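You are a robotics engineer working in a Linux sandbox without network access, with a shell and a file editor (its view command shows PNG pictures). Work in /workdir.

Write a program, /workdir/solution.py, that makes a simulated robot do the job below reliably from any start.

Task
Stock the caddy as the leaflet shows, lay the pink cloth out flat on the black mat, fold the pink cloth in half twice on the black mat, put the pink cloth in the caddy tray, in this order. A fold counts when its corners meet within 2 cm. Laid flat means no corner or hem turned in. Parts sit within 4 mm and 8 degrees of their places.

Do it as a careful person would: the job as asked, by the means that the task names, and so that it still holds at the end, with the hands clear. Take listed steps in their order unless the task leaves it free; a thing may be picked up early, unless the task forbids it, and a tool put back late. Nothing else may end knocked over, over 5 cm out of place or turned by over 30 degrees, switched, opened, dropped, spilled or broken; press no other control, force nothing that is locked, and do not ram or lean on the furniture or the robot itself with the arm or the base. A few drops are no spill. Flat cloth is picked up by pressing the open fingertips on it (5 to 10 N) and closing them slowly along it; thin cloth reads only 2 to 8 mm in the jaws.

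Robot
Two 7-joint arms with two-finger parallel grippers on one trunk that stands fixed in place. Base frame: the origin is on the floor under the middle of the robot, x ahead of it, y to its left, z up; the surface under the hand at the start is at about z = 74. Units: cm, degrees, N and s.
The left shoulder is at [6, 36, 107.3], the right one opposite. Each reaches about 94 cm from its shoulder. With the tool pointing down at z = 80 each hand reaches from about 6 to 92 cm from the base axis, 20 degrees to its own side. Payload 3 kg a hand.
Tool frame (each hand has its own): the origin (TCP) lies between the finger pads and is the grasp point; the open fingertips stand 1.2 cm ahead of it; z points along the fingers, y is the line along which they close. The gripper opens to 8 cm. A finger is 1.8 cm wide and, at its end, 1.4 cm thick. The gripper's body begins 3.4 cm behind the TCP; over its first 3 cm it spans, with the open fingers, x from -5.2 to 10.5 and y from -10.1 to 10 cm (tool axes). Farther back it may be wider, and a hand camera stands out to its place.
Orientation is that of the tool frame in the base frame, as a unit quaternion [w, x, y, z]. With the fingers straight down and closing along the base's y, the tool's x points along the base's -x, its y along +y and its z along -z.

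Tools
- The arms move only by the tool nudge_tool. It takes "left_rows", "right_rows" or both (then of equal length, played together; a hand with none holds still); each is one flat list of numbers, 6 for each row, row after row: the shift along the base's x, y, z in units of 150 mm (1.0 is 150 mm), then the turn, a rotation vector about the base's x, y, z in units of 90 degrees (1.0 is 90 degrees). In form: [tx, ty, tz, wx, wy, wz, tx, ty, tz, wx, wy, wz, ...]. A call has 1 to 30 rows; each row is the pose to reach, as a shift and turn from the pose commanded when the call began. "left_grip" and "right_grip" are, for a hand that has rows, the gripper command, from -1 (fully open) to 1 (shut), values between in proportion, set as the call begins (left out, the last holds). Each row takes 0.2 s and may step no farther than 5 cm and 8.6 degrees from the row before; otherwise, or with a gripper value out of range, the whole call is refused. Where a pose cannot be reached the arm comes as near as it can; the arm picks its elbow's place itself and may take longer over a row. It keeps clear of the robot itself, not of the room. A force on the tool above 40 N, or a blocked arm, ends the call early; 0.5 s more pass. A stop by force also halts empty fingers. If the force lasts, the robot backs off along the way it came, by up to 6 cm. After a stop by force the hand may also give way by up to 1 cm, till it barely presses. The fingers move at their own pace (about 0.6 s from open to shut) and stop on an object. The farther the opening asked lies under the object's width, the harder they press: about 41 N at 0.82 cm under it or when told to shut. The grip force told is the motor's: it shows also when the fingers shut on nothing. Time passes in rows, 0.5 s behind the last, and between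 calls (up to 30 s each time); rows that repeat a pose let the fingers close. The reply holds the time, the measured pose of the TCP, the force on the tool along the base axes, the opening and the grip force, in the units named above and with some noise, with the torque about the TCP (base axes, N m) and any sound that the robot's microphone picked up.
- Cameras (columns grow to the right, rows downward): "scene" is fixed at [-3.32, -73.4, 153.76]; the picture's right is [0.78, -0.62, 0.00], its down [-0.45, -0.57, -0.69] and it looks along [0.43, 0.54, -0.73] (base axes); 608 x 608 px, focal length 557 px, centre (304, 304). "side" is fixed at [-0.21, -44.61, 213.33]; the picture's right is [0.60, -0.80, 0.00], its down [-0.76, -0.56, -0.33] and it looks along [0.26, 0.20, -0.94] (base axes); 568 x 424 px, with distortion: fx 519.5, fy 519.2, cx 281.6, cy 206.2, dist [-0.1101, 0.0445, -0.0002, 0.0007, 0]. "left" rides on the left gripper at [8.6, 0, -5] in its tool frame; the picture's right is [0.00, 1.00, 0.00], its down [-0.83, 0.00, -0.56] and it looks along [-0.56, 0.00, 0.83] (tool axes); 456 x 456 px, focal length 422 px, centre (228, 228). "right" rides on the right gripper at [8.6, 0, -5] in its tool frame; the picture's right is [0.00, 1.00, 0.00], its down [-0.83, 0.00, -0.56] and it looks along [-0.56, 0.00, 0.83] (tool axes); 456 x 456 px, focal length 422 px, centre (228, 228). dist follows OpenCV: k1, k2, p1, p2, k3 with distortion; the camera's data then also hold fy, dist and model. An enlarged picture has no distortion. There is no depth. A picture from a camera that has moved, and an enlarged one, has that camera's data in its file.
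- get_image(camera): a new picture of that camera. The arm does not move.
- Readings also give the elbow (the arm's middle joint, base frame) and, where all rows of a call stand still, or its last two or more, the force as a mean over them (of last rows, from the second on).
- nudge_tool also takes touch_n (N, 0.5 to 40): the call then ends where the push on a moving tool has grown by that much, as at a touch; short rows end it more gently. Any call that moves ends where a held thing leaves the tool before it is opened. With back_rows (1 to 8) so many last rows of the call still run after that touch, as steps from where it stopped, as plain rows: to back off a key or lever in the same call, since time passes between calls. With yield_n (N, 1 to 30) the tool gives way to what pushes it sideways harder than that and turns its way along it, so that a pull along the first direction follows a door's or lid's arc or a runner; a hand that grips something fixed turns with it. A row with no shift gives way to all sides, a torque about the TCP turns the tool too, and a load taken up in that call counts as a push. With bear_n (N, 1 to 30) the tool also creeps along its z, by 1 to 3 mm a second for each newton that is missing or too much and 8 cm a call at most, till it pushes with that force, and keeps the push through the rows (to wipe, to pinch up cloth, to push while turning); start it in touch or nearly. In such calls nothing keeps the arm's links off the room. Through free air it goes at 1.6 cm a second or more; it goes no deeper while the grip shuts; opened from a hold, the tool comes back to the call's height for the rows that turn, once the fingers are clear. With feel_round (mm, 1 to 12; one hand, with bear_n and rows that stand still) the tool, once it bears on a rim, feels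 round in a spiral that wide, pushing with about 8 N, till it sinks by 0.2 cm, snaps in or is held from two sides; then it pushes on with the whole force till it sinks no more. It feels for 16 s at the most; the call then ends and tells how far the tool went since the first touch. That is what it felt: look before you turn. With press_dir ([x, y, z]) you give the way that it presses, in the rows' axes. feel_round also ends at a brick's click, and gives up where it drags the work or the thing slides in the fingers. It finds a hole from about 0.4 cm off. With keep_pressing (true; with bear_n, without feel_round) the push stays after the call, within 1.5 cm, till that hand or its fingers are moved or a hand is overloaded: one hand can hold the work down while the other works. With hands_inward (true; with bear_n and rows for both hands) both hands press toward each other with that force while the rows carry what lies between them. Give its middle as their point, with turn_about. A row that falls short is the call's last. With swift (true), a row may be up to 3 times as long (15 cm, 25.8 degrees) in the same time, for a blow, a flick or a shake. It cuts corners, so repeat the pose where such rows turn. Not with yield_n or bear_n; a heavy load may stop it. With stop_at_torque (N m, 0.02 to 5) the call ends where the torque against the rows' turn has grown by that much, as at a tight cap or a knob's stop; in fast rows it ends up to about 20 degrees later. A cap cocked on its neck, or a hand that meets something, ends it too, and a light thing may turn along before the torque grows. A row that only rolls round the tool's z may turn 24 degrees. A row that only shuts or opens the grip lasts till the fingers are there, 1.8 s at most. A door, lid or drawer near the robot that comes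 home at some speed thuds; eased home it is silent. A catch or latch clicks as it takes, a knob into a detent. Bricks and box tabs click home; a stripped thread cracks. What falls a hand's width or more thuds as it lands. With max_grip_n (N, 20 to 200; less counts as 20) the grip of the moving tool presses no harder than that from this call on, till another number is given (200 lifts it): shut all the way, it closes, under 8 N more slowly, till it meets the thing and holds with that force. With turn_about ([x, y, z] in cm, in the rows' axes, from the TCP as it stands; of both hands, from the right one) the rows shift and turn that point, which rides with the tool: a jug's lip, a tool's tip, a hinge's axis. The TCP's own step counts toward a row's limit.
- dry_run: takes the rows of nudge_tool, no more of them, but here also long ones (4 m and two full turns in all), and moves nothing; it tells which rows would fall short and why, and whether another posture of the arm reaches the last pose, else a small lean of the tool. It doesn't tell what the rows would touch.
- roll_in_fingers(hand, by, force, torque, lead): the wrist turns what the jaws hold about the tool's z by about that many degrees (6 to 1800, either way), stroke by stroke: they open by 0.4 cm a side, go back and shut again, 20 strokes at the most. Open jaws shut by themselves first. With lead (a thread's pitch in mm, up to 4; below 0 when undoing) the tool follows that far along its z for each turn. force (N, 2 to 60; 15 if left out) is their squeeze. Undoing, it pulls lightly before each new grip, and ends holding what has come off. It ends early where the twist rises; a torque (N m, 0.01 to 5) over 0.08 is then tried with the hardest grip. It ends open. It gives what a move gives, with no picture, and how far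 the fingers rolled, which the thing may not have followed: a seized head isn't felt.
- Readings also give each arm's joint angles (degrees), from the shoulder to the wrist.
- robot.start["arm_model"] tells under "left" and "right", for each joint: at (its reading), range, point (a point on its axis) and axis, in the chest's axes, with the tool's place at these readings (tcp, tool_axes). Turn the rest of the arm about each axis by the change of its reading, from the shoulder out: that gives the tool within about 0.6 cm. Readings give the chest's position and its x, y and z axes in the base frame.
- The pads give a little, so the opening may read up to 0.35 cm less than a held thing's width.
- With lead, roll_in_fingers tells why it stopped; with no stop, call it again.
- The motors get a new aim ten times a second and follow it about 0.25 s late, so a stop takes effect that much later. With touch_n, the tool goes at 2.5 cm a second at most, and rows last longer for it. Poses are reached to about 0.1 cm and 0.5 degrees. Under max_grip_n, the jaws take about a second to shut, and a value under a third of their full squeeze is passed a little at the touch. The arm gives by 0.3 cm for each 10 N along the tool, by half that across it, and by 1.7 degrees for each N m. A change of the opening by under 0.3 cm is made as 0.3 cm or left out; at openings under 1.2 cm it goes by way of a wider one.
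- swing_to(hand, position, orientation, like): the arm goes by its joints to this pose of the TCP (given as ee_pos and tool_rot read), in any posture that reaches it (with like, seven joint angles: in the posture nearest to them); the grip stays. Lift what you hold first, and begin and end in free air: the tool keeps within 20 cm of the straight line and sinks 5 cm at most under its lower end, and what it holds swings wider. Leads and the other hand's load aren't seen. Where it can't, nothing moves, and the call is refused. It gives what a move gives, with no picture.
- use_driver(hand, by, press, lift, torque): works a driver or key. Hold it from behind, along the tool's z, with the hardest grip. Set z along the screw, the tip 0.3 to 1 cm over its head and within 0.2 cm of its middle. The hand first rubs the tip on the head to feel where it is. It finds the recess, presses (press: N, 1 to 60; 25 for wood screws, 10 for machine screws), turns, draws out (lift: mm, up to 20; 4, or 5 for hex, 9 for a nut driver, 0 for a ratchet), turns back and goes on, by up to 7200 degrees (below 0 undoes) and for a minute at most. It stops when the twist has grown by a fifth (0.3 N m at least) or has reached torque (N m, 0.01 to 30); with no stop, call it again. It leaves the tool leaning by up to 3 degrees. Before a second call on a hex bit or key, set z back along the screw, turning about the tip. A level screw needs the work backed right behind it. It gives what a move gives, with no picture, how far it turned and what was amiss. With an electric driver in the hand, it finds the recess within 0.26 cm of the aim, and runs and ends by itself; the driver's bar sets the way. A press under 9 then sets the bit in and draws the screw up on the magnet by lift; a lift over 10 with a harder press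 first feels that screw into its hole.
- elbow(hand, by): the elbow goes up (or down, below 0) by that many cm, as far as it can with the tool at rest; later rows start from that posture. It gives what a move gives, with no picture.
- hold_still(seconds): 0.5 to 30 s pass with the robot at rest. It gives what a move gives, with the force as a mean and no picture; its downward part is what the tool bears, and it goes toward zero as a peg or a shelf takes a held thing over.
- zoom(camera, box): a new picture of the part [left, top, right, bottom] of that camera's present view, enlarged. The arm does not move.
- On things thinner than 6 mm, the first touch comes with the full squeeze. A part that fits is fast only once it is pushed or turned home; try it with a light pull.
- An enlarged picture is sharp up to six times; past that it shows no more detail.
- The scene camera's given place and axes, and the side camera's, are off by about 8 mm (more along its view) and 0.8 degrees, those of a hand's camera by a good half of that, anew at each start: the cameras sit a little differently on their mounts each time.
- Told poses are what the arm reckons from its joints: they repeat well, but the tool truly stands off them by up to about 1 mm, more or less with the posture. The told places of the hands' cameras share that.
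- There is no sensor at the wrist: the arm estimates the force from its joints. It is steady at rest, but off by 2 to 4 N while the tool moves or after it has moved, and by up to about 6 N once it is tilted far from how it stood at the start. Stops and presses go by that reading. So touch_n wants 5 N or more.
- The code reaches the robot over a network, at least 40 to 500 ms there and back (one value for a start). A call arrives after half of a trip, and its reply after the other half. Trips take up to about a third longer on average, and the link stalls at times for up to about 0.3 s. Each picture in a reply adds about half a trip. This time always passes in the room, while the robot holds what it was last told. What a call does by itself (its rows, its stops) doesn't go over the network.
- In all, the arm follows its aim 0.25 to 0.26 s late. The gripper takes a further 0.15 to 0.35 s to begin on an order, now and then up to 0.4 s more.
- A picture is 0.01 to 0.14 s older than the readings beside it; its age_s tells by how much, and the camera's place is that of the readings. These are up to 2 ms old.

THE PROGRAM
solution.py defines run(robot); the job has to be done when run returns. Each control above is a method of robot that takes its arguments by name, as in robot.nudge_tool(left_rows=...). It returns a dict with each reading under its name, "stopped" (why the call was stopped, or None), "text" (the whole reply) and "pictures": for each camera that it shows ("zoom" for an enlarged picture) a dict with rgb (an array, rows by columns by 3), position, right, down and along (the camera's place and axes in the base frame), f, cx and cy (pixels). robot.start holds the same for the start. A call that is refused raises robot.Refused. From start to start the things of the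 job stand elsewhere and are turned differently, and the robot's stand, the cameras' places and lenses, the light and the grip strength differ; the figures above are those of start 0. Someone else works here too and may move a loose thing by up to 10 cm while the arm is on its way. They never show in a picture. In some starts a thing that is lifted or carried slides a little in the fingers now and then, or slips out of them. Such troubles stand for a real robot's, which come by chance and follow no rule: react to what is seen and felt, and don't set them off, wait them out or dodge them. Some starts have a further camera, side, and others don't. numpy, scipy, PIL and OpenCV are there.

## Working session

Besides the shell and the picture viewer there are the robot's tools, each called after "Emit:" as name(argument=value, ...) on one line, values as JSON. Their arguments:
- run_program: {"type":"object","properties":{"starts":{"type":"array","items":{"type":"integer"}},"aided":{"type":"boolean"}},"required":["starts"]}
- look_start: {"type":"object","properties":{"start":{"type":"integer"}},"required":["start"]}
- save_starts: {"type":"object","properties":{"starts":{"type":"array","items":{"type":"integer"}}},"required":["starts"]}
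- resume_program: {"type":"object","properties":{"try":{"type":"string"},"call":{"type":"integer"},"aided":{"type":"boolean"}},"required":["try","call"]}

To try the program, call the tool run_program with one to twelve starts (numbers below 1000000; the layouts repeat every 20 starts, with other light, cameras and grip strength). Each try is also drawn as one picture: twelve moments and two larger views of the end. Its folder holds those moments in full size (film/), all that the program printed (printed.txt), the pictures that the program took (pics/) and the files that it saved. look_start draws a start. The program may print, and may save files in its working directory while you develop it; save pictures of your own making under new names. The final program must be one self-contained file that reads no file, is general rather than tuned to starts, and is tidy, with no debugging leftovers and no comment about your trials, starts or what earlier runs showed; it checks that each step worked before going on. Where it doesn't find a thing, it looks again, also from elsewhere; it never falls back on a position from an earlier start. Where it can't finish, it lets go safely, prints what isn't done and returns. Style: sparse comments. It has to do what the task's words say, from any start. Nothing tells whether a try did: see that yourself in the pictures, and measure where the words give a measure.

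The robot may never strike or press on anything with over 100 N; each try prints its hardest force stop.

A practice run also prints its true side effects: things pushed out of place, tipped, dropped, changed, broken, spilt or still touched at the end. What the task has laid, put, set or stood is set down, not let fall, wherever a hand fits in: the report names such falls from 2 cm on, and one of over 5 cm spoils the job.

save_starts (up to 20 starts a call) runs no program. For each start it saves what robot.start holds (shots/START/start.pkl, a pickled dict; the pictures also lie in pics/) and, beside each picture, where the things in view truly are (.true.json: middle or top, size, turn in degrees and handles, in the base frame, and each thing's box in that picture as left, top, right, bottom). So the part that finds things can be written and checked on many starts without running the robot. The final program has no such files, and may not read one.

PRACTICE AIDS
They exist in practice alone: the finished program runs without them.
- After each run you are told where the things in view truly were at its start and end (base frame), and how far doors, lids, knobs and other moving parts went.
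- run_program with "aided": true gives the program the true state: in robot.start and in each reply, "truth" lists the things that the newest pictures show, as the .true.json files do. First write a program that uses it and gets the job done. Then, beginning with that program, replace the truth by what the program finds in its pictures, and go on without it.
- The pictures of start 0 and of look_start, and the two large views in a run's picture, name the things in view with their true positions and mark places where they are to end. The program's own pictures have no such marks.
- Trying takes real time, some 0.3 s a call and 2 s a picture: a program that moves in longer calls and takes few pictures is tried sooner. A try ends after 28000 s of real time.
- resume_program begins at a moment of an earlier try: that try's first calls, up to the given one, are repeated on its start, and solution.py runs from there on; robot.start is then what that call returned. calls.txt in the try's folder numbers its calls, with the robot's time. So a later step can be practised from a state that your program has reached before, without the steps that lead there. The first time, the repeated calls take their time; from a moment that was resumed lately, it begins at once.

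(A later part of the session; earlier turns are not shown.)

View /workdir/v/m.png

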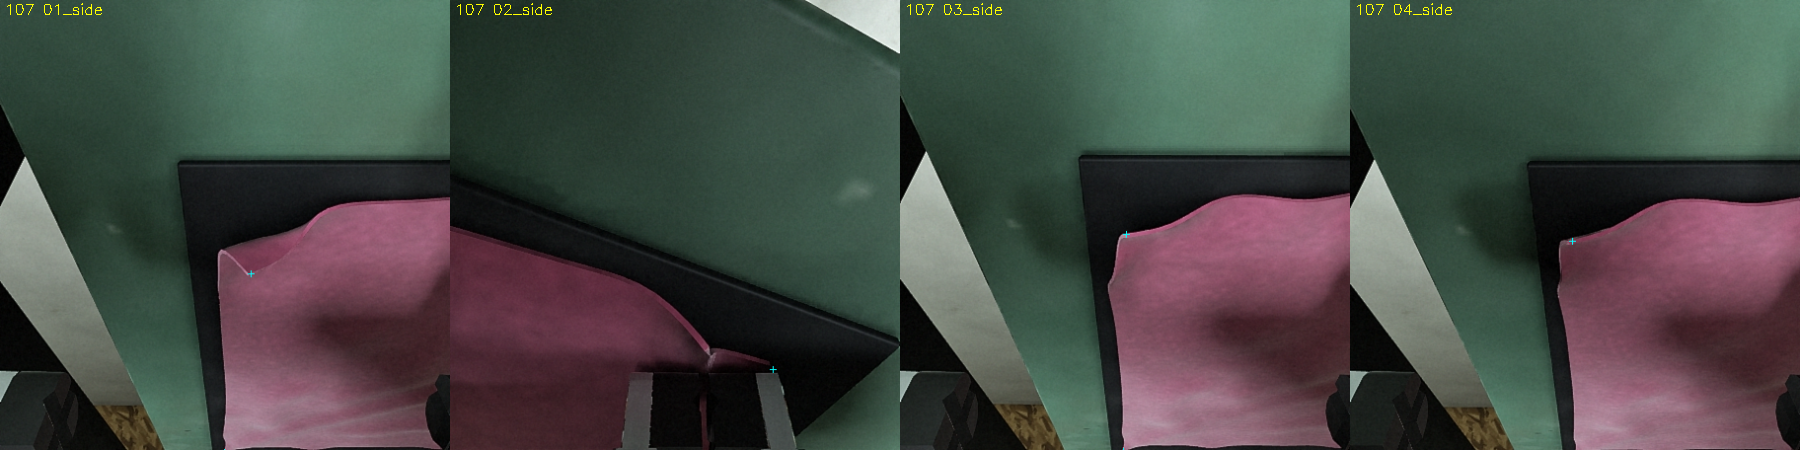

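```bash
cd /workdir; wc -l src2/*; cat src2/a_base.py src2/b_vision.py
```

```text
  198 src2/a_base.py
  261 src2/b_vision.py
  107 src2/c_bench.py
  128 src2/d_stock.py
  110 src2/e_shape.py
  190 src2/f_hands.py
  157 src2/g_spread.py
  160 src2/h_fold.py
   40 src2/i_run.py
   22 src2/t_air.py
   17 src2/t_chat.py
   41 src2/t_data.py
   71 src2/t_dev.py
    7 src2/t_pile.py
   29 src2/t_run.py
   16 src2/t_stock.py
   26 src2/t_x.py
   29 src2/t_x_fin.py
   39 src2/t_x_fold.py
   10 src2/t_x_stow.py
 1658 total
"""Stocks the caddy, lays the pink cloth flat, folds it twice and puts it in the tray. Units: cm, degrees, N."""
from collections import namedtuple

import cv2
import numpy as np
from scipy import ndimage, optimize
from scipy.spatial.transform import Rotation

LEFT, RIGHT = "left", "right"
HANDS = (LEFT, RIGHT)
SIDE = {LEFT: 1, RIGHT: -1}
OTHER = {LEFT: RIGHT, RIGHT: LEFT}
SHOULDER = {LEFT: np.array([6.0, 36.0, 107.3]), RIGHT: np.array([6.0, -36.0, 107.3])}
TOOL_DOWN = Rotation.from_quat([0, 1, 0, 0])
CAMERA_IN_TOOL = np.array([8.6, 0.0, -5.0])
CAMERA_TILT = 34.2
FINGERTIP = 1.2


class Failed(Exception):
    """A step did not work."""


def vec(*values):
    return np.array(values, float)


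def norm(v):
    return float(np.linalg.norm(v))


def unit(v):
    return np.asarray(v, float) / max(norm(v), 1e-9)


def heading(degrees):
    return vec(np.cos(np.radians(degrees)), np.sin(np.radians(degrees)))


def bearing(v):
    return float(np.degrees(np.arctan2(v[1], v[0])))


def wrap(angle, period=360.0):
    return (angle + period / 2) % period - period / 2


def cross(a, b):
    return a[..., 0] * b[..., 1] - a[..., 1] * b[..., 0]


def pose(xy, z, yaw=0.0, pitch=0.0, roll=0.0):
    """Fingers down at yaw, pitch, roll 0; pitch tips them toward the heading, away from the hand camera."""
    return vec(xy[0], xy[1], z, yaw, pitch, roll)


def attitude(p):
    return Rotation.from_euler("ZYX", [p[3], -p[4], p[5]], degrees=True) * TOOL_DOWN


def stretch_of(hand, p):
    """How far the wrist is from the shoulder in this pose."""
    fingers = attitude(p).apply([0, 0, 1])
    flange = p[:3] - 20.7 * fingers - SHOULDER[hand]
    axial = flange @ fingers
    return float(np.hypot(axial, norm(flange - axial * fingers) - 8.8))


def leaned(hand, p, most=30, sideways=True):
    """The pose, with the fingers tipped away from the shoulder or toward it as far as the arm's reach asks for."""
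    outward = heading(bearing(p[:2] - SHOULDER[hand][:2]) - p[3]) * (1 if stretch_of(hand, p) > 45 else -1)
    outward = outward if sideways else vec(np.sign(outward[0]), 0)
    for lean in range(0, most + 1, 2):
        tipped = p + vec(0, 0, 0, 0, *outward * lean)
        if 25 < stretch_of(hand, tipped) < 69.5:
            break
    return tipped


def look_pose(hand, xy, z, distance, yaw=0.0, above=(0, 8)):
    """A pose whose camera looks at (xy, z) from this distance, as steeply as the arm's reach allows.

    above: how many degrees over the picture's middle the spot may show, at least and at most."""
    outward = bearing(xy - SHOULDER[hand][:2])
    for tilt in range(above[0], 56, 4):
        back = max(0, tilt - above[1])
        for turn in (yaw,) if back < 10 else (yaw, outward):
            p = pose(xy - heading(turn) * distance * heading(back)[1], z + distance * heading(back)[0], turn, tilt - CAMERA_TILT)
            p[:3] -= attitude(p).apply(CAMERA_IN_TOOL)
            if stretch_of(hand, p) < 68.5:
                return p
    return p


def shifted(p, dx=0.0, dy=0.0, dz=0.0):
    return p + vec(dx, dy, dz, 0, 0, 0)


def at_height(p, z):
    return shifted(p, dz=z - p[2])


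class Arms:
    """Moves the hands along straight paths through absolute poses."""

    def __init__(self, robot):
        self.robot = robot
        self.reading = robot.start
        self.aim = {h: self.measured(h, 0.0) for h in HANDS}

    def measured(self, hand, near_yaw=None):
        w, x, y, z = self.reading[hand + "_tool_rot"]
        yaw, pitch, roll = (Rotation.from_quat([x, y, z, w]) * TOOL_DOWN.inv()).as_euler("ZYX", degrees=True)
        near_yaw = self.aim[hand][3] if near_yaw is None else near_yaw
        return vec(*self.reading[hand + "_ee_pos"], near_yaw + wrap(yaw - near_yaw), -pitch, roll)

    def width(self, hand):
        return self.reading[hand + "_width"]

    def force(self, hand):
        return vec(*self.reading[hand + "_contact_force"])

    def _samples(self, paths, step, turn):
        rows = {h: [] for h in paths}
        last = {h: self.aim[h] for h in paths}
        for goals in zip(*paths.values()):
            goals = dict(zip(paths, goals))
            n = max(max(norm((goals[h] - last[h])[:3]) / step, norm((goals[h] - last[h])[3:]) / turn) for h in paths)
            n = max(1, int(np.ceil(n - 1e-6)))
            for h in paths:
                rows[h] += [last[h] + (goals[h] - last[h]) * k / n for k in range(1, n + 1)]
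            last = goals
        return rows

    def _rows(self, hand, poses):
        start = self.aim[hand]
        turns = [(attitude(p) * attitude(start).inv()).as_rotvec(degrees=True) for p in poses]
        return [float(v) for p, w in zip(poses, turns) for v in (*(p - start)[:3] / 15, *w / 90)]

    def follow(self, paths, step=4.5, turn=7.5, opening=None, **options):
        """Plays one list of poses per hand together. Returns why it stopped, or None."""
        rows = self._samples(paths, step, turn)
        total, done = len(next(iter(rows.values()))), 0
        while done < total:
            count = min(30, total - done, int(165 / turn))
            call = dict(options)
            for h in paths:
                call[h + "_rows"] = self._rows(h, rows[h][done:done + count])
                if opening is not None:
                    call[h + "_grip"] = float(np.clip(1 - opening / 4, -1, 1))
            self.reading = self.robot.nudge_tool(**call)
            done += count
            stopped = self.reading["stopped"]
            for h in paths:
                self.aim[h] = rows[h][done - 1]
                now = self.measured(h)
                off = max(norm((now - self.aim[h])[:3]), norm((now - self.aim[h])[3:]) / 5)
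                if stopped or off > 0.4 or "bear_n" in options:
                    self.aim[h] = now
                if off > 1.5 and not stopped and "bear_n" not in options:
                    stopped = "out of reach"
            if stopped:
                return stopped
        return None

    def move(self, hand, *poses, **options):
        return self.follow({hand: poses}, **options)

    def swing(self, hand, p, joints):
        x, y, z, w = attitude(p).as_quat()
        try:
            self.reading = self.robot.swing_to(hand=hand, position=p[:3].tolist(), orientation=[w, x, y, z],
                                               like=joints.tolist())
            self.aim[hand] = self.measured(hand, p[3])
        except self.robot.Refused as refusal:
            print(f"the {hand} arm keeps its posture: {refusal}")

    def raise_elbow(self, hand):
        try:
            self.reading = self.robot.elbow(hand=hand, by=20)
        except self.robot.Refused as refusal:
            print(f"the {hand} elbow stays where it is: {refusal}")

    def set_opening(self, hands, opening, rows=1, **options):
        return self.follow({h: [self.aim[h]] * rows for h in hands}, opening=opening, **options)

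    def wait(self, seconds):
        self.reading = self.robot.hold_still(seconds=seconds)

    def picture(self, camera):
        return self.robot.get_image(camera=camera)["pictures"][camera]

    def settle(self, hand):
        """Takes out what the hand stands off its aim, in free air."""
        goal = self.aim[hand]
        if norm((self.measured(hand) - goal)[:2]) > 0.06:
            self.aim[hand] = self.measured(hand)
            self.move(hand, shifted(goal, dz=0.4), goal)


# ---------------------------------------------------------------- pictures

TABLE = 74.0
MAT_TOP = TABLE + 0.3
DECK = TABLE + 3.3


class View:
    """A picture of a hand camera. mount is the camera's shift and turn from its told place, in its own axes."""

    def __init__(self, picture, mount, opening=8.0):
        self.rgb = np.asarray(picture["rgb"], np.float32)[..., :3]
        self.smooth = cv2.GaussianBlur(self.rgb, (0, 0), 0.8)
        self.hsv = cv2.cvtColor(self.smooth, cv2.COLOR_RGB2HSV)
        self.f = picture["f"]
        self.centre = vec(picture["cx"], picture["cy"]) - 0.5
        self.told_place = vec(*picture["position"])
        self.told_axes = np.array([picture["right"], picture["down"], picture["along"]], float).T
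        self.remount(mount)
        rows, cols = np.indices(self.rgb.shape[:2])
        across, down = np.abs(cols - self.centre[0]) / self.f, (rows - self.centre[1]) / self.f
        self.clear = (down < 0.27) | (across < (opening / 2 - 0.4) / 11)

    def remount(self, mount):
        self.place = self.told_place + self.told_axes @ mount[:3]
        self.axes = self.told_axes @ Rotation.from_rotvec(mount[3:], degrees=True).as_matrix()

    def project(self, xy, z):
        xy = np.asarray(xy, float)
        points = np.concatenate([xy, np.broadcast_to(z, xy.shape[:-1])[..., None]], -1)
        local = (points - self.place) @ self.axes
        return self.centre + self.f * local[..., :2] / np.maximum(local[..., 2:], 1e-3)

    def ground(self, pixels, z):
        flat = (np.asarray(pixels, float) - self.centre) / self.f
        rays = np.concatenate([flat, np.ones_like(flat[..., :1])], -1) @ self.axes.T
        return self.place[:2] + rays[..., :2] * ((z - self.place[2]) / np.minimum(rays[..., 2], -1e-3))[..., None]

    def sample(self, image, xy, z):
        """The image's values at points of the level z (xy: rows by columns by 2); 0 outside the picture."""
        return cv2.remap(image.astype(np.float32), self.project(xy, z).astype(np.float32), None, cv2.INTER_LINEAR)

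    def sees(self, xy, z):
        return self.sample(self.clear, xy, z) > 0.99

    def hue_mask(self, low, high, saturation):
        hue, sat, value = cv2.split(self.hsv)
        return ((hue - low) % 360 <= (high - low) % 360) & (sat > saturation) & (value > 20) & self.clear

    def table_mask(self):
        return self.hue_mask(72, 190, 0.1)

    def dark_mask(self):
        rgb, table = self.smooth, self.table_mask()
        level = np.median(rgb[table][:, 1]) if table.sum() > 500 else 140.0
        spread = rgb.max(2) - rgb.min(2)
        return (rgb[..., 1] < 0.68 * level) & (spread < 0.24 * rgb.max(2) + 2) & self.clear


class Plan:
    """A grid over a part of a level plane; rows run along x and columns along y."""

    def __init__(self, centre, half, cell):
        self.cell = cell
        self.origin = np.asarray(centre, float) - half
        steps = np.arange(int(2 * half / cell) + 1) * cell
        self.xy = self.origin + np.stack(np.meshgrid(steps, steps, indexing="ij"), -1)

    def outlines(self, mask):
        """The outlines of the mask's pieces, largest first, counter-clockwise."""
        found, _ = cv2.findContours(mask.astype(np.uint8), cv2.RETR_EXTERNAL, cv2.CHAIN_APPROX_NONE)
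        found = [self.origin + c[:, 0, ::-1] * self.cell for c in sorted(found, key=cv2.contourArea, reverse=True)]
        return [c if signed_area(c) > 0 else c[::-1] for c in found if len(c) > 8]

    def disc(self, radius):
        n = 2 * int(round(radius / self.cell)) + 1
        return cv2.getStructuringElement(cv2.MORPH_ELLIPSE, (n, n))

    def opened(self, mask, radius):
        return cv2.morphologyEx(mask.astype(np.uint8), cv2.MORPH_OPEN, self.disc(radius)) > 0

    def closed(self, mask, radius):
        return cv2.morphologyEx(mask.astype(np.uint8), cv2.MORPH_CLOSE, self.disc(radius)) > 0

    def at(self, image, xy):
        index = np.clip(np.round((np.asarray(xy) - self.origin) / self.cell).astype(int), 0, len(image) - 1)
        return image[index[..., 0], index[..., 1]]


def signed_area(outline):
    return float(cross(outline, np.roll(outline, -1, 0)).sum() / 2)


class Box:
    """A rectangle on the table. Its u axis is the one nearest to the base's x."""

    def __init__(self, centre, yaw, size):
        quarter = round(yaw / 90)
        self.centre = np.asarray(centre, float)
        self.yaw = yaw - 90 * quarter
        self.size = np.asarray(size, float)[::-1 if quarter % 2 else 1]
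        self.u, self.v = heading(self.yaw), heading(self.yaw + 90)

    @classmethod
    def around(cls, points):
        centre, size, yaw = cv2.minAreaRect(np.asarray(points, np.float32))
        return cls(centre, yaw, size)

    def point(self, u, v):
        return self.centre + np.multiply.outer(u, self.u) + np.multiply.outer(v, self.v)

    def local(self, xy):
        return (np.asarray(xy) - self.centre) @ np.array([self.u, self.v]).T

    def sides(self):
        """The outward normal, distance from the middle and half length of each side."""
        a, b = self.size / 2
        return [(self.u, a, b), (self.v, b, a), (-self.u, a, b), (-self.v, b, a)]


def find_mat(views):
    """The box round the largest dark patch that the table surrounds, and whether all of it was in view."""
    plan = Plan((60, 0), 75, 0.4)
    dark = sum(v.sample(v.dark_mask(), plan.xy, MAT_TOP) for v in views)
    table = sum(v.sample(v.table_mask(), plan.xy, MAT_TOP) for v in views)
    seen = sum(v.sees(plan.xy, MAT_TOP).astype(int) for v in views)
    best, best_score = (None, False), 0
    for outline in plan.outlines(plan.opened(plan.closed(dark > 0.45 * np.maximum(seen, 1), 0.4), 2.0))[:6]:
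        box = Box.around(outline)
        rims = [box.centre + n * (d + 1.8) + np.outer(np.linspace(-h, h, 20), (-n[1], n[0])) for n, d, h in box.sides()]
        framed = [np.mean(plan.at(table, rim) > 0.5) for rim in rims]
        score = signed_area(outline) * np.mean(framed) ** 2
        if box.size.max() < 48 and score > max(best_score, 30):
            best, best_score = (box, min(framed) > 0.3 and box.size.min() > 0.9 * box.size.max()), score
    return best


def mat_edge_pixels(view, mat, window):
    """For each side of the mat, the pixels at which its edge shows against the table."""
    across = np.arange(-window - 0.6, window + 0.6, 0.04)
    dark, table = view.dark_mask(), view.table_mask()
    found = []
    for normal, distance, half in mat.sides():
        along = np.arange(-half + 2, half - 2, 0.8)
        xy = mat.centre + np.outer(along, (-normal[1], normal[0]))[:, None] + np.outer(distance + across, normal)
        green = view.sample(view.rgb[..., 1], xy, MAT_TOP)
        inside, outside = view.sample(dark, xy, MAT_TOP), view.sample(table, xy, MAT_TOP)
        slope = ndimage.gaussian_filter1d(green, 2.5, axis=1, order=1)
        fit = (np.roll(inside, 12, 1) > 0.9) & (np.roll(outside, -12, 1) > 0.9)
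        slope = np.where(fit, slope, 0)[:, 14:-14]
        peak = slope.argmax(1)
        good = slope.max(1) > 1.5
        found.append(view.project(xy[np.arange(len(xy)), peak + 14][good], MAT_TOP))
    return found


def calibrate(views, mat, mounts):
    """Fits the hand cameras' mounts and the mat's place so that all views agree on the mat's edges."""
    def unpack(x):
        return Box(x[12:14], x[14], x[15:17]), {LEFT: x[:6], RIGHT: x[6:12]}

    def residuals(x):
        box, trial = unpack(x)
        errors = [x[:12] / 0.45]
        for (hand, view), sides in zip(views, edges):
            view.remount(trial[hand])
            for (normal, distance, _), pixels in zip(box.sides(), sides):
                flank_shows = (view.place[:2] - box.centre) @ normal > distance
                xy = view.ground(pixels, TABLE if flank_shows else MAT_TOP)
                errors.append(((xy - box.centre) @ normal - distance) / 0.15)
        return np.concatenate(errors)

    x = np.concatenate([mounts[LEFT], mounts[RIGHT], mat.centre, [mat.yaw], mat.size])
    for window in (2.2, 0.6):
        mat, mounts = unpack(x)
        for hand, view in views:
            view.remount(mounts[hand])
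        edges = [mat_edge_pixels(view, mat, window) for _, view in views]
        x = optimize.least_squares(residuals, x, loss="soft_l1", f_scale=1.0).x
    errors = np.abs(residuals(x)[12:]) * 0.15
    return (*unpack(x), float(np.median(errors)) if len(errors) > 150 else np.inf)


def find_caddy(view):
    """The box round the caddy and whether all of it is in view."""
    plan = Plan(view.ground(view.centre, DECK), 45, 0.2)
    orange = view.sample(view.hue_mask(8, 42, 0.5), plan.xy, DECK) > 0.5
    inner = cv2.erode(view.sees(plan.xy, DECK).astype(np.uint8), plan.disc(0.6))
    for outline in plan.outlines(plan.opened(plan.closed(orange, 0.6), 1.6))[:1]:
        if signed_area(outline) > 60:
            return Box.around(outline), plan.at(inner, outline).mean() > 0.97
    return None, False


def find_hole(view, near, radius, search):
    """The middle of the hole of this radius in the caddy's deck within search of near, or None."""
    plan = Plan(near, search + radius + 1, 0.08)
    light = np.log(view.sample(view.smooth[..., :2].sum(2), plan.xy, DECK) + 20)
    deck = view.sample(view.hue_mask(8, 46, 0.4), plan.xy, DECK)
    spokes = np.array([heading(a) for a in np.arange(0, 360, 10)])
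    score = np.zeros_like(light)
    for spoke in spokes:
        inner, outer = (tuple(-np.round(spoke * (radius + d) / plan.cell).astype(int)) for d in (-0.16, 0.16))
        step = np.roll(light, outer, (0, 1)) - np.roll(light, inner, (0, 1))
        score += np.clip(step / 0.25, -1, 1) * np.roll(deck, outer, (0, 1)) / len(spokes)
    score[np.linalg.norm(plan.xy - near, axis=2) > search] = 0
    if score.max() < 0.65:
        return None
    centre = plan.xy.reshape(-1, 2)[score.argmax()]
    xy = centre + spokes[:, None] * (radius + np.arange(-0.45, 0.45, 0.02))[:, None]
    slope = ndimage.gaussian_filter1d(view.sample(view.rgb[..., :2].sum(2), xy, DECK), 2.5, axis=1, order=1)[:, 8:-8]
    rim = xy[np.arange(len(xy)), slope.argmax(1) + 8]
    fit = optimize.least_squares(lambda c: np.linalg.norm(rim - c[:2], axis=1) - c[2], [*centre, radius],
                                 loss="cauchy", f_scale=0.03).x
    return fit[:2] if abs(fit[2] - radius) < 0.12 else None


# cap: heights and radii of the coloured top; grip: the TCP's height over the part's foot; hole: its hole's radius
Part = namedtuple("Part", "name hue saturation cap diameter height grip hole")
PARTS = (
    Part("spray bottle", (200, 242), 0.3, ((10.1, 0.72), (11.5, 0.72)), 3.8, 11.5, 8.4, 2.0),
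    Part("glue stick", (246, 305), 0.2, ((5.8, 1.35), (9.2, 1.35)), 2.7, 9.2, 8.5, 1.45),
    Part("oil dropper", (33, 66), 0.42, ((5.2, 0.95), (6.2, 0.95), (8.8, 0.3)), 1.9, 8.8, 6.1, 1.05),
    Part("tube of needles", (345, 15), 0.42, ((3.4, 0.7), (8.6, 0.75)), 1.5, 8.6, 7.0, 0.8),
)


def part_mask(view, part):
    low, high = part.hue
    orange = view.hue_mask(12, 40, 0.6)
    if 30 < low < 60 and orange.sum() > 4000:
        low = max(low, np.median(view.hsv[orange][:, 0]) + 8)
    return view.hue_mask(low, high, part.saturation)


def find_part(view, part, foot=TABLE):
    """Places where the part may stand, best first, each with how well a patch of its colour matches its cap."""
    level = foot + np.mean([z for z, _ in part.cap])
    scale = view.f / norm(view.place - vec(*view.ground(view.centre, level), level))
    gap = cv2.getStructuringElement(cv2.MORPH_ELLIPSE, (2 * int(0.2 * scale) + 1,) * 2)
    mask = cv2.morphologyEx(part_mask(view, part).astype(np.uint8), cv2.MORPH_CLOSE, gap)
    mask = cv2.morphologyEx(mask, cv2.MORPH_OPEN, gap)
    _, labels, stats, centroids = cv2.connectedComponentsWithStats(mask)
    ring = np.array([heading(a) for a in range(0, 360, 15)])
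    places = []
    for k in np.argsort(-stats[1:, cv2.CC_STAT_AREA])[:8] + 1:
        area = stats[k, cv2.CC_STAT_AREA]
        target = xy = view.ground(centroids[k], level)
        if area < 20 or norm(xy - view.place[:2]) > 70:
            continue
        for _ in range(3):
            cap = np.concatenate([view.project(xy + r * ring, foot + z) for z, r in part.cap])
            hull = cv2.convexHull(cap.astype(np.float32))
            m = cv2.moments(hull)
            xy = xy + target - view.ground(vec(m["m10"], m["m01"]) / m["m00"], level)
        model = cv2.fillConvexPoly(np.zeros_like(mask), np.round(hull * 16).astype(np.int32), 1, shift=4) > 0
        common = (model & (labels == k)).sum()
        places.append((xy, common / (max(model.sum(), m["m00"]) + area - common)))
    return sorted((p for p in places if p[1] > 0.12), key=lambda p: -p[1])
```

```bash
cd /workdir; cat src2/f_hands.py src2/h_fold.py
```

```text
# ---------------------------------------------------------------- handling cloth

EMPTY = 0.13
LAY_RUN = (0.0, 3.5, 8.5, 19.5, 45.0)
LAY_HEIGHT = (3.4, 5.3, 8.8, 18.8, 46.0)
HAND_BODY = np.array([(x, y, -3.4) for x, half in ((-5.2, 10), (0, 10), (5.2, 10), (8, 4), (11, 3))
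                      for y in np.linspace(-half, half, 7)])


def touching(xy, z, yaw, pitch):
    """The leaning pose whose fingertips come down with their lower edge at xy."""
    p = pose(xy, z, yaw, pitch)
    return shifted(p, *-attitude(p).apply([0.9 * np.clip(pitch / 4, -1, 1), 0, FINGERTIP])[:2])


def off_table(p):
    """The pose, raised as far as the hand's body needs."""
    return at_height(p, max(p[2], TABLE + 1.2 - attitude(p).apply(HAND_BODY)[:, 2].min()))


class Handler:
    """The ways of taking, carrying and putting down the cloth."""

    def __init__(self, bench):
        self.bench, self.arms, self.mat = bench, bench.arms, bench.mat
        self.holding = set()
        self.last_seen = self.mat.point(0, 25)

    def see(self, near=None, distance=50):
        """The whole cloth from above, with both hands free."""
        if self.arms.aim[LEFT][1] - self.arms.aim[RIGHT][1] < 12:
            self.bench.rest(*HANDS)
        spots = [self.last_seen if near is None else near] + [self.mat.point(0, v) for v in (0, 35, -35)]
        for spot in spots:
            for extra in (0, 4, 10, 18):
                hand = min(HANDS, key=lambda h: norm(spot - SHOULDER[h][:2]) - 3 * SIDE[h])
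                aside = self.bench.rest_pose(OTHER[hand])
                aside[1] = SIDE[hand] * min(SIDE[hand] * aside[1], SIDE[hand] * spot[1] - 42)
                self.bench.travel({hand: look_pose(hand, spot, TABLE, distance + extra, above=(7, 7)),
                                   OTHER[hand]: aside}, exact=False, opening=8)
                shape = Shape(self.bench.view(hand))
                if shape.area < 15:
                    break
                spot = self.last_seen = Box.around(shape.outline).centre
                if shape.whole or extra == 18:
                    return shape
        raise Failed("the pink cloth was not found")

    def see_tip(self, hand, near, direction):
        """The cloth's end in this direction, while the other hand holds it."""
        for _ in range(3):
            shape = Shape(self.bench.look(hand, near, TABLE, 34))
            if shape.area < 15:
                near = near - 10 * direction
                continue
            near = shape.extreme(direction)
            if shape.plan.at(shape.in_view, near + 2 * direction):
                return shape, near
        raise Failed("the cloth's end was not seen")

    def press(self, hands, deeper=0.15):
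        """Feels for the surface with each hand, then bears on it with a few newtons."""
        for hand in hands:
            start = self.arms.aim[hand]
            self.arms.move(hand, at_height(start, TABLE + 0.6), step=0.3, touch_n=5)
            self.arms.aim[hand] = at_height(start, self.arms.aim[hand][2])
        self.arms.follow({h: [shifted(self.arms.aim[h], dz=-deeper)] for h in hands})

    def shut(self, hands):
        """Fingers that judder on the mat stop the call and take the pressure off; they then press again, lightly."""
        start = {h: self.arms.aim[h] for h in hands}
        for _ in range(6):
            if not self.arms.set_opening(hands, 0, rows=2):
                break
            self.arms.follow({h: [at_height(start[h], max(start[h][2], self.arms.aim[h][2] - 0.11))] for h in hands})

    def pinch(self, grips, opening=PINCH_OPENING, height=TABLE + 3.2, over=CLEAR, lift=0.9):
        self.bench.travel({h: at_height(p, height) for h, p in grips.items()}, height=over, opening=opening)
        missing = list(grips)
        for deeper in (0.15, 0.2, 0.25):
            self.press(missing, deeper)
            self.shut(missing)
            self.arms.follow({h: [shifted(self.arms.aim[h], dz=lift)] for h in missing})
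            self.holding |= {h for h in missing if self.arms.width(h) >= EMPTY}
            missing = [h for h in missing if h not in self.holding]
            if not missing:
                return
            self.arms.follow({h: [shifted(self.arms.aim[h], dz=0.8)] for h in missing})
            self.arms.set_opening(missing, opening)
        raise Failed("the fingers did not get hold of the cloth")

    def carry(self, paths, step=3.0, **options):
        """Follows the paths, leaning the hands where the reach needs it, and checks that the cloth is still held."""
        paths = {h: [off_table(leaned(h, p)) for p in path] for h, path in paths.items()}
        stopped = self.arms.follow(paths, step=step, **options)
        if any(self.arms.width(h) < EMPTY - 0.03 for h in self.holding):
            raise Failed("the cloth slipped out of the fingers")
        if stopped and "touch_n" not in options:
            raise Failed(stopped)
        return stopped

    def side_by_side(self, middle, gap, z, yaws):
        return {h: pose(middle + SIDE[h] * gap / 2 * self.mat.v, z, self.mat.yaw + yaws[h]) for h in HANDS}

    def gap(self):
        return norm(self.arms.aim[LEFT][:2] - self.arms.aim[RIGHT][:2])

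    def stretch(self, middle, gap, most, z, yaws, pull=5):
        """Lifts the cloth with both hands and draws them apart till it is taut. Returns their distance."""
        start = self.side_by_side(middle, gap, z, yaws)
        rise = {h: at_height((self.arms.aim[h] * 3 + start[h]) / 4, (self.arms.aim[h][2] + z) / 2) for h in HANDS}
        self.carry({h: [rise[h], start[h]] for h in HANDS})
        taut = self.carry({h: [p] for h, p in self.side_by_side(middle, most, z, yaws).items()}, step=0.22, touch_n=pull)
        return self.gap() - (0.4 if taut else 0)

    def lay(self, ends, direction, length):
        """Draws the hanging cloth onto the table, the hands coming down to their ends along direction."""
        runs = [length] + [s for s in LAY_RUN[::-1] if s < length - 1]
        paths = {h: [at_height(shifted(end, *-direction * s), TABLE + np.interp(s, LAY_RUN, LAY_HEIGHT)) for s in runs]
                 for h, end in ends.items()}
        top = {h: shifted(path[0], dz=3) for h, path in paths.items()}
        self.carry({h: [at_height(self.arms.aim[h], max(self.arms.aim[h][2], top[h][2] - 12)), top[h]] for h in ends})
        self.carry(paths, step=2.0)

    def release(self, hands=HANDS, opening=4.0):
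        hands = [h for h in hands if h in self.holding]
        if hands:
            self.holding -= set(hands)
            self.arms.set_opening(hands, opening, rows=2)
            self.arms.follow({h: [shifted(self.arms.aim[h], dz=8)] for h in hands})

    def put_down(self):
        """After a mishap: sets down on the mat whatever is still held."""
        held = [h for h in self.holding if self.arms.width(h) >= EMPTY - 0.03]
        if len(held) == 1:
            hand = held[0]
            self.release([OTHER[hand]])
            self.bench.rest(OTHER[hand])
            goal = pose(self.mat.point(-6, 5), TABLE + 48, -60 * SIDE[hand])
            self.arms.move(hand, leaned(hand, at_height(self.arms.aim[hand], goal[2])), leaned(hand, goal), step=3)
        if held:
            self.arms.follow({h: [leaned(h, at_height(self.arms.aim[h], TABLE + 6))] for h in held}, step=2.5)
            self.last_seen = np.mean([self.arms.aim[h][:2] for h in held], 0)
        self.release()

    def fetch(self, shape):
        """Brings the cloth back to the mat from the tray or from beside the caddy."""
        self.bench.locate_caddy()
        tray = self.bench.tray()
        spots = shape.plan.xy[shape.depth > min(2.5, 0.8 * shape.depth.max())][::7]
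        free = [xy for xy in spots if (np.abs(tray.local(xy)) < (4, 5)).all() or not self.bench.in_caddy(xy, 6)]
        if not free:
            raise Failed("the cloth lies where the fingers cannot take it")
        spot = min(free, key=lambda xy: norm(xy - tray.centre))
        self.pinch({RIGHT: leaned(RIGHT, pose(spot, TABLE + 2, tray.yaw + 90), most=16, sideways=False)}, height=TABLE + 8)
        self.put_down()

    def beside_caddy(self, p):
        """The pose, leaned away from the parts in the caddy as far as the hand's body needs."""
        for lean in range(0, 23, 2):
            tipped = p + vec(0, 0, 0, 0, *heading(bearing(-self.mat.v) - p[3]) * lean)
            if not any(self.bench.in_caddy(xy, -0.3) for xy in (p[:3] + attitude(tipped).apply(HAND_BODY))[:, :2]):
                return tipped
        raise Failed("the caddy is in the way")

    def fingertips_at(self, hand, xy):
        return self.beside_caddy(leaned(hand, pose(xy, TABLE + 1.7, self.mat.yaw), most=20, sideways=False))

    def slide(self, starts, ends):
        """Presses the shut fingertips on the cloth's leading hem and draws it over the mat."""
        goals = {h: self.fingertips_at(h, ends[h]) for h in HANDS}
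        self.bench.travel({h: shifted(goals[h], *starts[h] - ends[h], 1.2) for h in HANDS}, opening=0)
        self.press(HANDS, 0.1)
        for _ in range(3):
            if not self.arms.follow({h: [at_height(goals[h], self.arms.aim[h][2])] for h in HANDS}, step=0.45, bear_n=6):
                break
        self.arms.follow({h: [shifted(self.arms.aim[h], dz=4)] for h in HANDS})

    def brush(self, hand, corner, outward):
        """Skims over the cloth toward a corner that has curled up."""
        end = self.fingertips_at(hand, corner + outward)
        start = shifted(end, *-9 * outward)
        self.bench.rest(OTHER[hand])
        self.bench.travel({hand: shifted(start, dz=1.8)}, opening=0)
        self.press([hand], -0.5)
        z = self.arms.aim[hand][2] - 0.42
        self.arms.move(hand, at_height(start, z), at_height(end, z), step=0.6)
        self.arms.move(hand, shifted(self.arms.aim[hand], dz=4))


# ---------------------------------------------------------------- folding and stowing

# While a hanging fold is drawn out: the hands' distance from where they start, and their height over the table.
FOLD_WAY = ((0, 20.0), (0, 16.8), (5, 15.0), (10, 11.0), (16, 5.5), (19, 3.8))
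FOLD_END = 2.7
# The hand's way into the tray: its distance from where it ends, and its height over the table.
STOW_WAY = ((15.5, 16.0), (13.5, 13.0), (7.5, 10.5), (2.5, 6.5), (0, 3.8))
SCOOP_OPENING = 6.5
# Raising the fin: the right hand's way back, its rise and its pitch; the left hand's way after it and its rise.
FIN_WAY = ((1, 2, 8, 0.5, 0), (2.5, 2.8, 5, 1.4, 0), (3.7, 3.3, 2, 2.2, 0.3), (3.7, 3.3, 2, 2.2, 0.9))


class Folder:
    """Folds by pinching both ends of the fold line, lifting till the halves hang together, and drawing them out."""

    def __init__(self, handler, home):
        self.do, self.arms, self.mat, self.home = handler, handler.arms, handler.mat, home
        self.bench = handler.bench
        self.P = dict(side=4.5, slant=24, o=6.5, end=3.0, pats=((-3.5, 4.5), (-3.5, 0)))

    def note(self, *what):
        pass

    def draw_out(self, start, end, thickness=0.0):
        """Lays down what hangs between the hands, the point between them going from start to end."""
        held = {h: self.arms.aim[h] for h in HANDS}
        direction, span = unit(end - start), held[LEFT][:2] - held[RIGHT][:2]
        across = vec(-direction[1], direction[0])
        across *= np.sign(across @ span)
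        turn = wrap(bearing(across) - bearing(span))
        way = [(start + run * direction, z) for run, z in FOLD_WAY] + [(end, FOLD_END)]
        paths = {h: [shifted(p, dz=9)] + [pose(xy + SIDE[h] * across * norm(span) / 2, TABLE + z + thickness, p[3] + turn, p[4])
                                          for xy, z in way] for h, p in held.items()}
        self.do.carry({h: path[:2] for h, path in paths.items()}, step=2.0)
        self.do.carry({h: path[2:] for h, path in paths.items()}, step=1.5)
        self.do.release()

    def fold_first(self, shape):
        near_right, far_right, far_left, near_left = shape.frame()
        ends = {-1: (near_left + near_right) / 2, 1: (far_left + far_right) / 2}
        line = unit(ends[1] - ends[-1])
        far = LEFT if shape.centre[1] > 0 else RIGHT
        grips = {}
        for hand, side in ((OTHER[far], -1), (far, 1)):
            spot = ends[side] - side * 1.3 * line
            worst = pose(spot - SIDE[hand] * 8 * self.mat.v, TABLE + 2, bearing(line))
            grips[hand] = touching(spot, 0, bearing(line), 15 if side < 0 else leaned(hand, worst, 16, False)[4])
        self.bench.rest(*HANDS)
        self.do.pinch(grips)
        self.draw_out(self.home + 15 * self.mat.v, self.home - 6.5 * self.mat.v)
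        shape = self.do.see(self.home, 42)
        self.note("fold1", shape, shape.frame(), shape.hem_lengths(), shape.shortfalls())
        if not shape.fills(CLOTH, CLOTH / 2, (1.5, 1.0)):
            raise Failed("the corners of the first fold do not meet")
        return shape

    def take_both_layers(self, fold, yaw):
        """A pinch bears on the upper layer alone, except at the fold. Held there and drawn back, both layers
        rise in a fin, which grows between the left fingertips at the hems."""
        out = heading(yaw)
        for inset in (-0.08, -0.25, 0.1):
            self.do.pinch({RIGHT: touching(fold + inset * out, 0, yaw, 16)}, opening=5, lift=0.1)
            if self.arms.width(RIGHT) > 0.29:
                break
            self.do.release(opening=5)
        else:
            raise Failed("the fingers did not get hold of the fold")
        held, guide = self.arms.aim[RIGHT], touching(fold + 12.2 * out, TABLE + 3.5, yaw - 180, 14)
        self.bench.travel({LEFT: shifted(guide, *10 * out)}, opening=2.4)
        self.bench.travel({LEFT: guide}, height=guide[2])
        self.do.press([LEFT], -0.45)
        guide[2] = self.arms.aim[LEFT][2]
        self.note("beak", self.bench.view(LEFT))
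        self.do.carry({RIGHT: [pose(held[:2] - back * out, held[2] + rise, yaw, pitch) for back, rise, pitch, _, _ in FIN_WAY],
                       LEFT: [shifted(guide, *-ahead * out, rise) for _, _, _, ahead, rise in FIN_WAY]}, step=0.6)
        self.note("inside", self.bench.view(LEFT))
        self.do.shut([LEFT])
        self.do.holding.add(LEFT)
        self.note("shut", self.bench.view(LEFT), self.arms.width(LEFT), self.arms.width(RIGHT))
        if self.arms.width(LEFT) < 0.33:
            raise Failed("the fingers did not get hold of both layers")
        left, right = self.arms.aim[LEFT], self.arms.aim[RIGHT]
        self.do.carry({LEFT: [pose(right[:2] + norm((left - right)[:3]) * out, right[2] + 1, yaw - 180, 14)],
                       RIGHT: [pose(right, right[2] + 1, yaw, 12)]}, step=1.0)

    def fold_second(self, shape):
        near_right, far_right, far_left, near_left = frame = shape.frame()
        yaw = bearing(far_right - near_right + far_left - near_left) + 90
        self.bench.rest(*HANDS)
        self.take_both_layers(shape.hem_at(frame.mean(0) - 7.5 * heading(yaw), -heading(yaw)), yaw)
        x, y = self.mat.centre
        side = np.clip(9 - y, -1, 1.8)
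        end = self.mat.point(max(-15, 41 - x), side)
        self.draw_out(self.mat.point(min(12, 77 - x), side), end, 0.2)
        shape = self.do.see(end + 6.5 * self.mat.u, 30)
        self.note("fold2", shape, shape.frame(), shape.hem_lengths(), shape.shortfalls())
        if not shape.fills(CLOTH / 2, CLOTH / 2, (1.6, 1.6)):
            raise Failed("the corners of the second fold do not meet")
        return shape

    def scoop(self, hem, yaw):
        """Takes all four hems: one finger pushes them along the mat against the other, which stands on the cloth."""
        def low_tip(opening, roll):
            return heading(roll) @ (FINGERTIP, opening / 2 + 1.4)

        inward, wide = heading(yaw - 90), self.P['o']
        start = leaned(RIGHT, pose(hem + (wide / 2 - 0.5) * inward, TABLE + 1.5, yaw, 0, -4), 10, False)
        self.bench.travel({RIGHT: at_height(start, TABLE + 4)}, opening=wide)
        self.do.press([RIGHT], 0.12)
        start = self.arms.aim[RIGHT]
        for opening in np.arange(wide - 0.7, 0.7, -0.7):
            roll = min(4 * (wide + 1.4) / (opening + 1.4), 8)
            z = start[2] + low_tip(opening, roll) - low_tip(wide, 4)
            self.arms.move(RIGHT, pose(start[:2] + (wide - opening) / 2 * inward, z, *start[3:5], -roll), opening=opening)
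        self.do.shut([RIGHT])
        self.do.holding.add(RIGHT)
        held = self.arms.aim[RIGHT]
        self.note("scooped", self.arms.width(RIGHT))
        self.do.carry({RIGHT: [shifted(held, *run * inward, rise) for run, rise in ((2, 5), (7, 11), (11, 17), (11, 26))]}, step=1.8)

    def hangs_folded(self):
        """Had a layer been missed, the cloth would have come open and still reach the mat."""
        under = self.arms.aim[RIGHT][:2]
        self.bench.travel({LEFT: pose(under + 26 * self.mat.v, TABLE + 20, self.mat.yaw - 90, 20)}, opening=8)
        view = self.bench.view(LEFT)
        pink = view.sample(pink_mask(view), Plan(under, 6, 0.2).xy, CLOTH_LEVEL).mean()
        self.note("hang", view, pink)
        self.bench.rest(LEFT)
        return pink < 0.03

    def pat(self, above):
        """Presses down the pleat that the fingers have left."""
        self.bench.travel({RIGHT: above}, height=above[2] + 2, opening=0)
        self.do.press([RIGHT], 0.11)
        self.arms.wait(0.5)
        self.arms.move(RIGHT, above)

    def stow(self, shape):
        self.bench.locate_caddy()
        tray, box = self.bench.tray(), Box.around(shape.outline)
        self.scoop(shape.hem_at(box.point(self.P['side'], box.size[1] / 2), box.v), box.yaw)
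        if not self.hangs_folded():
            raise Failed("the cloth came open as it was lifted")
        end = tray.point(-self.P['end'], self.P['side'] - 0.5)
        way = [pose(end + run * heading(tray.yaw - self.P['slant']), TABLE + z, tray.yaw + 90) for run, z in STOW_WAY]
        self.do.carry({RIGHT: [at_height(self.arms.aim[RIGHT], TABLE + 33), at_height(way[0], TABLE + 33), way[0]]}, step=2.0)
        self.do.carry({RIGHT: way}, step=1.5)
        self.do.release(opening=3)
        self.do.last_seen = tray.centre
        self.note("laid", self.bench.look(RIGHT, tray.centre, TABLE, 32))
        for spot in self.P['pats']:
            self.pat(pose(tray.point(*spot), TABLE + 6, tray.yaw + 90))
        shape = Shape(self.bench.look(RIGHT, tray.centre, TABLE, 32), TABLE + 1.2)
        if shape.area < 15:
            raise Failed("the cloth is not in the tray")
        self.note("tray", shape, shape.frame(), shape.hem_lengths(), tray.local(shape.frame()))
        if not 0.2 < shape.area / CLOTH ** 2 < 0.27 or np.abs(tray.local(shape.outline)).max() > tray.size[0] / 2 + 0.6:
            raise Failed("the cloth does not lie folded in the tray")
```

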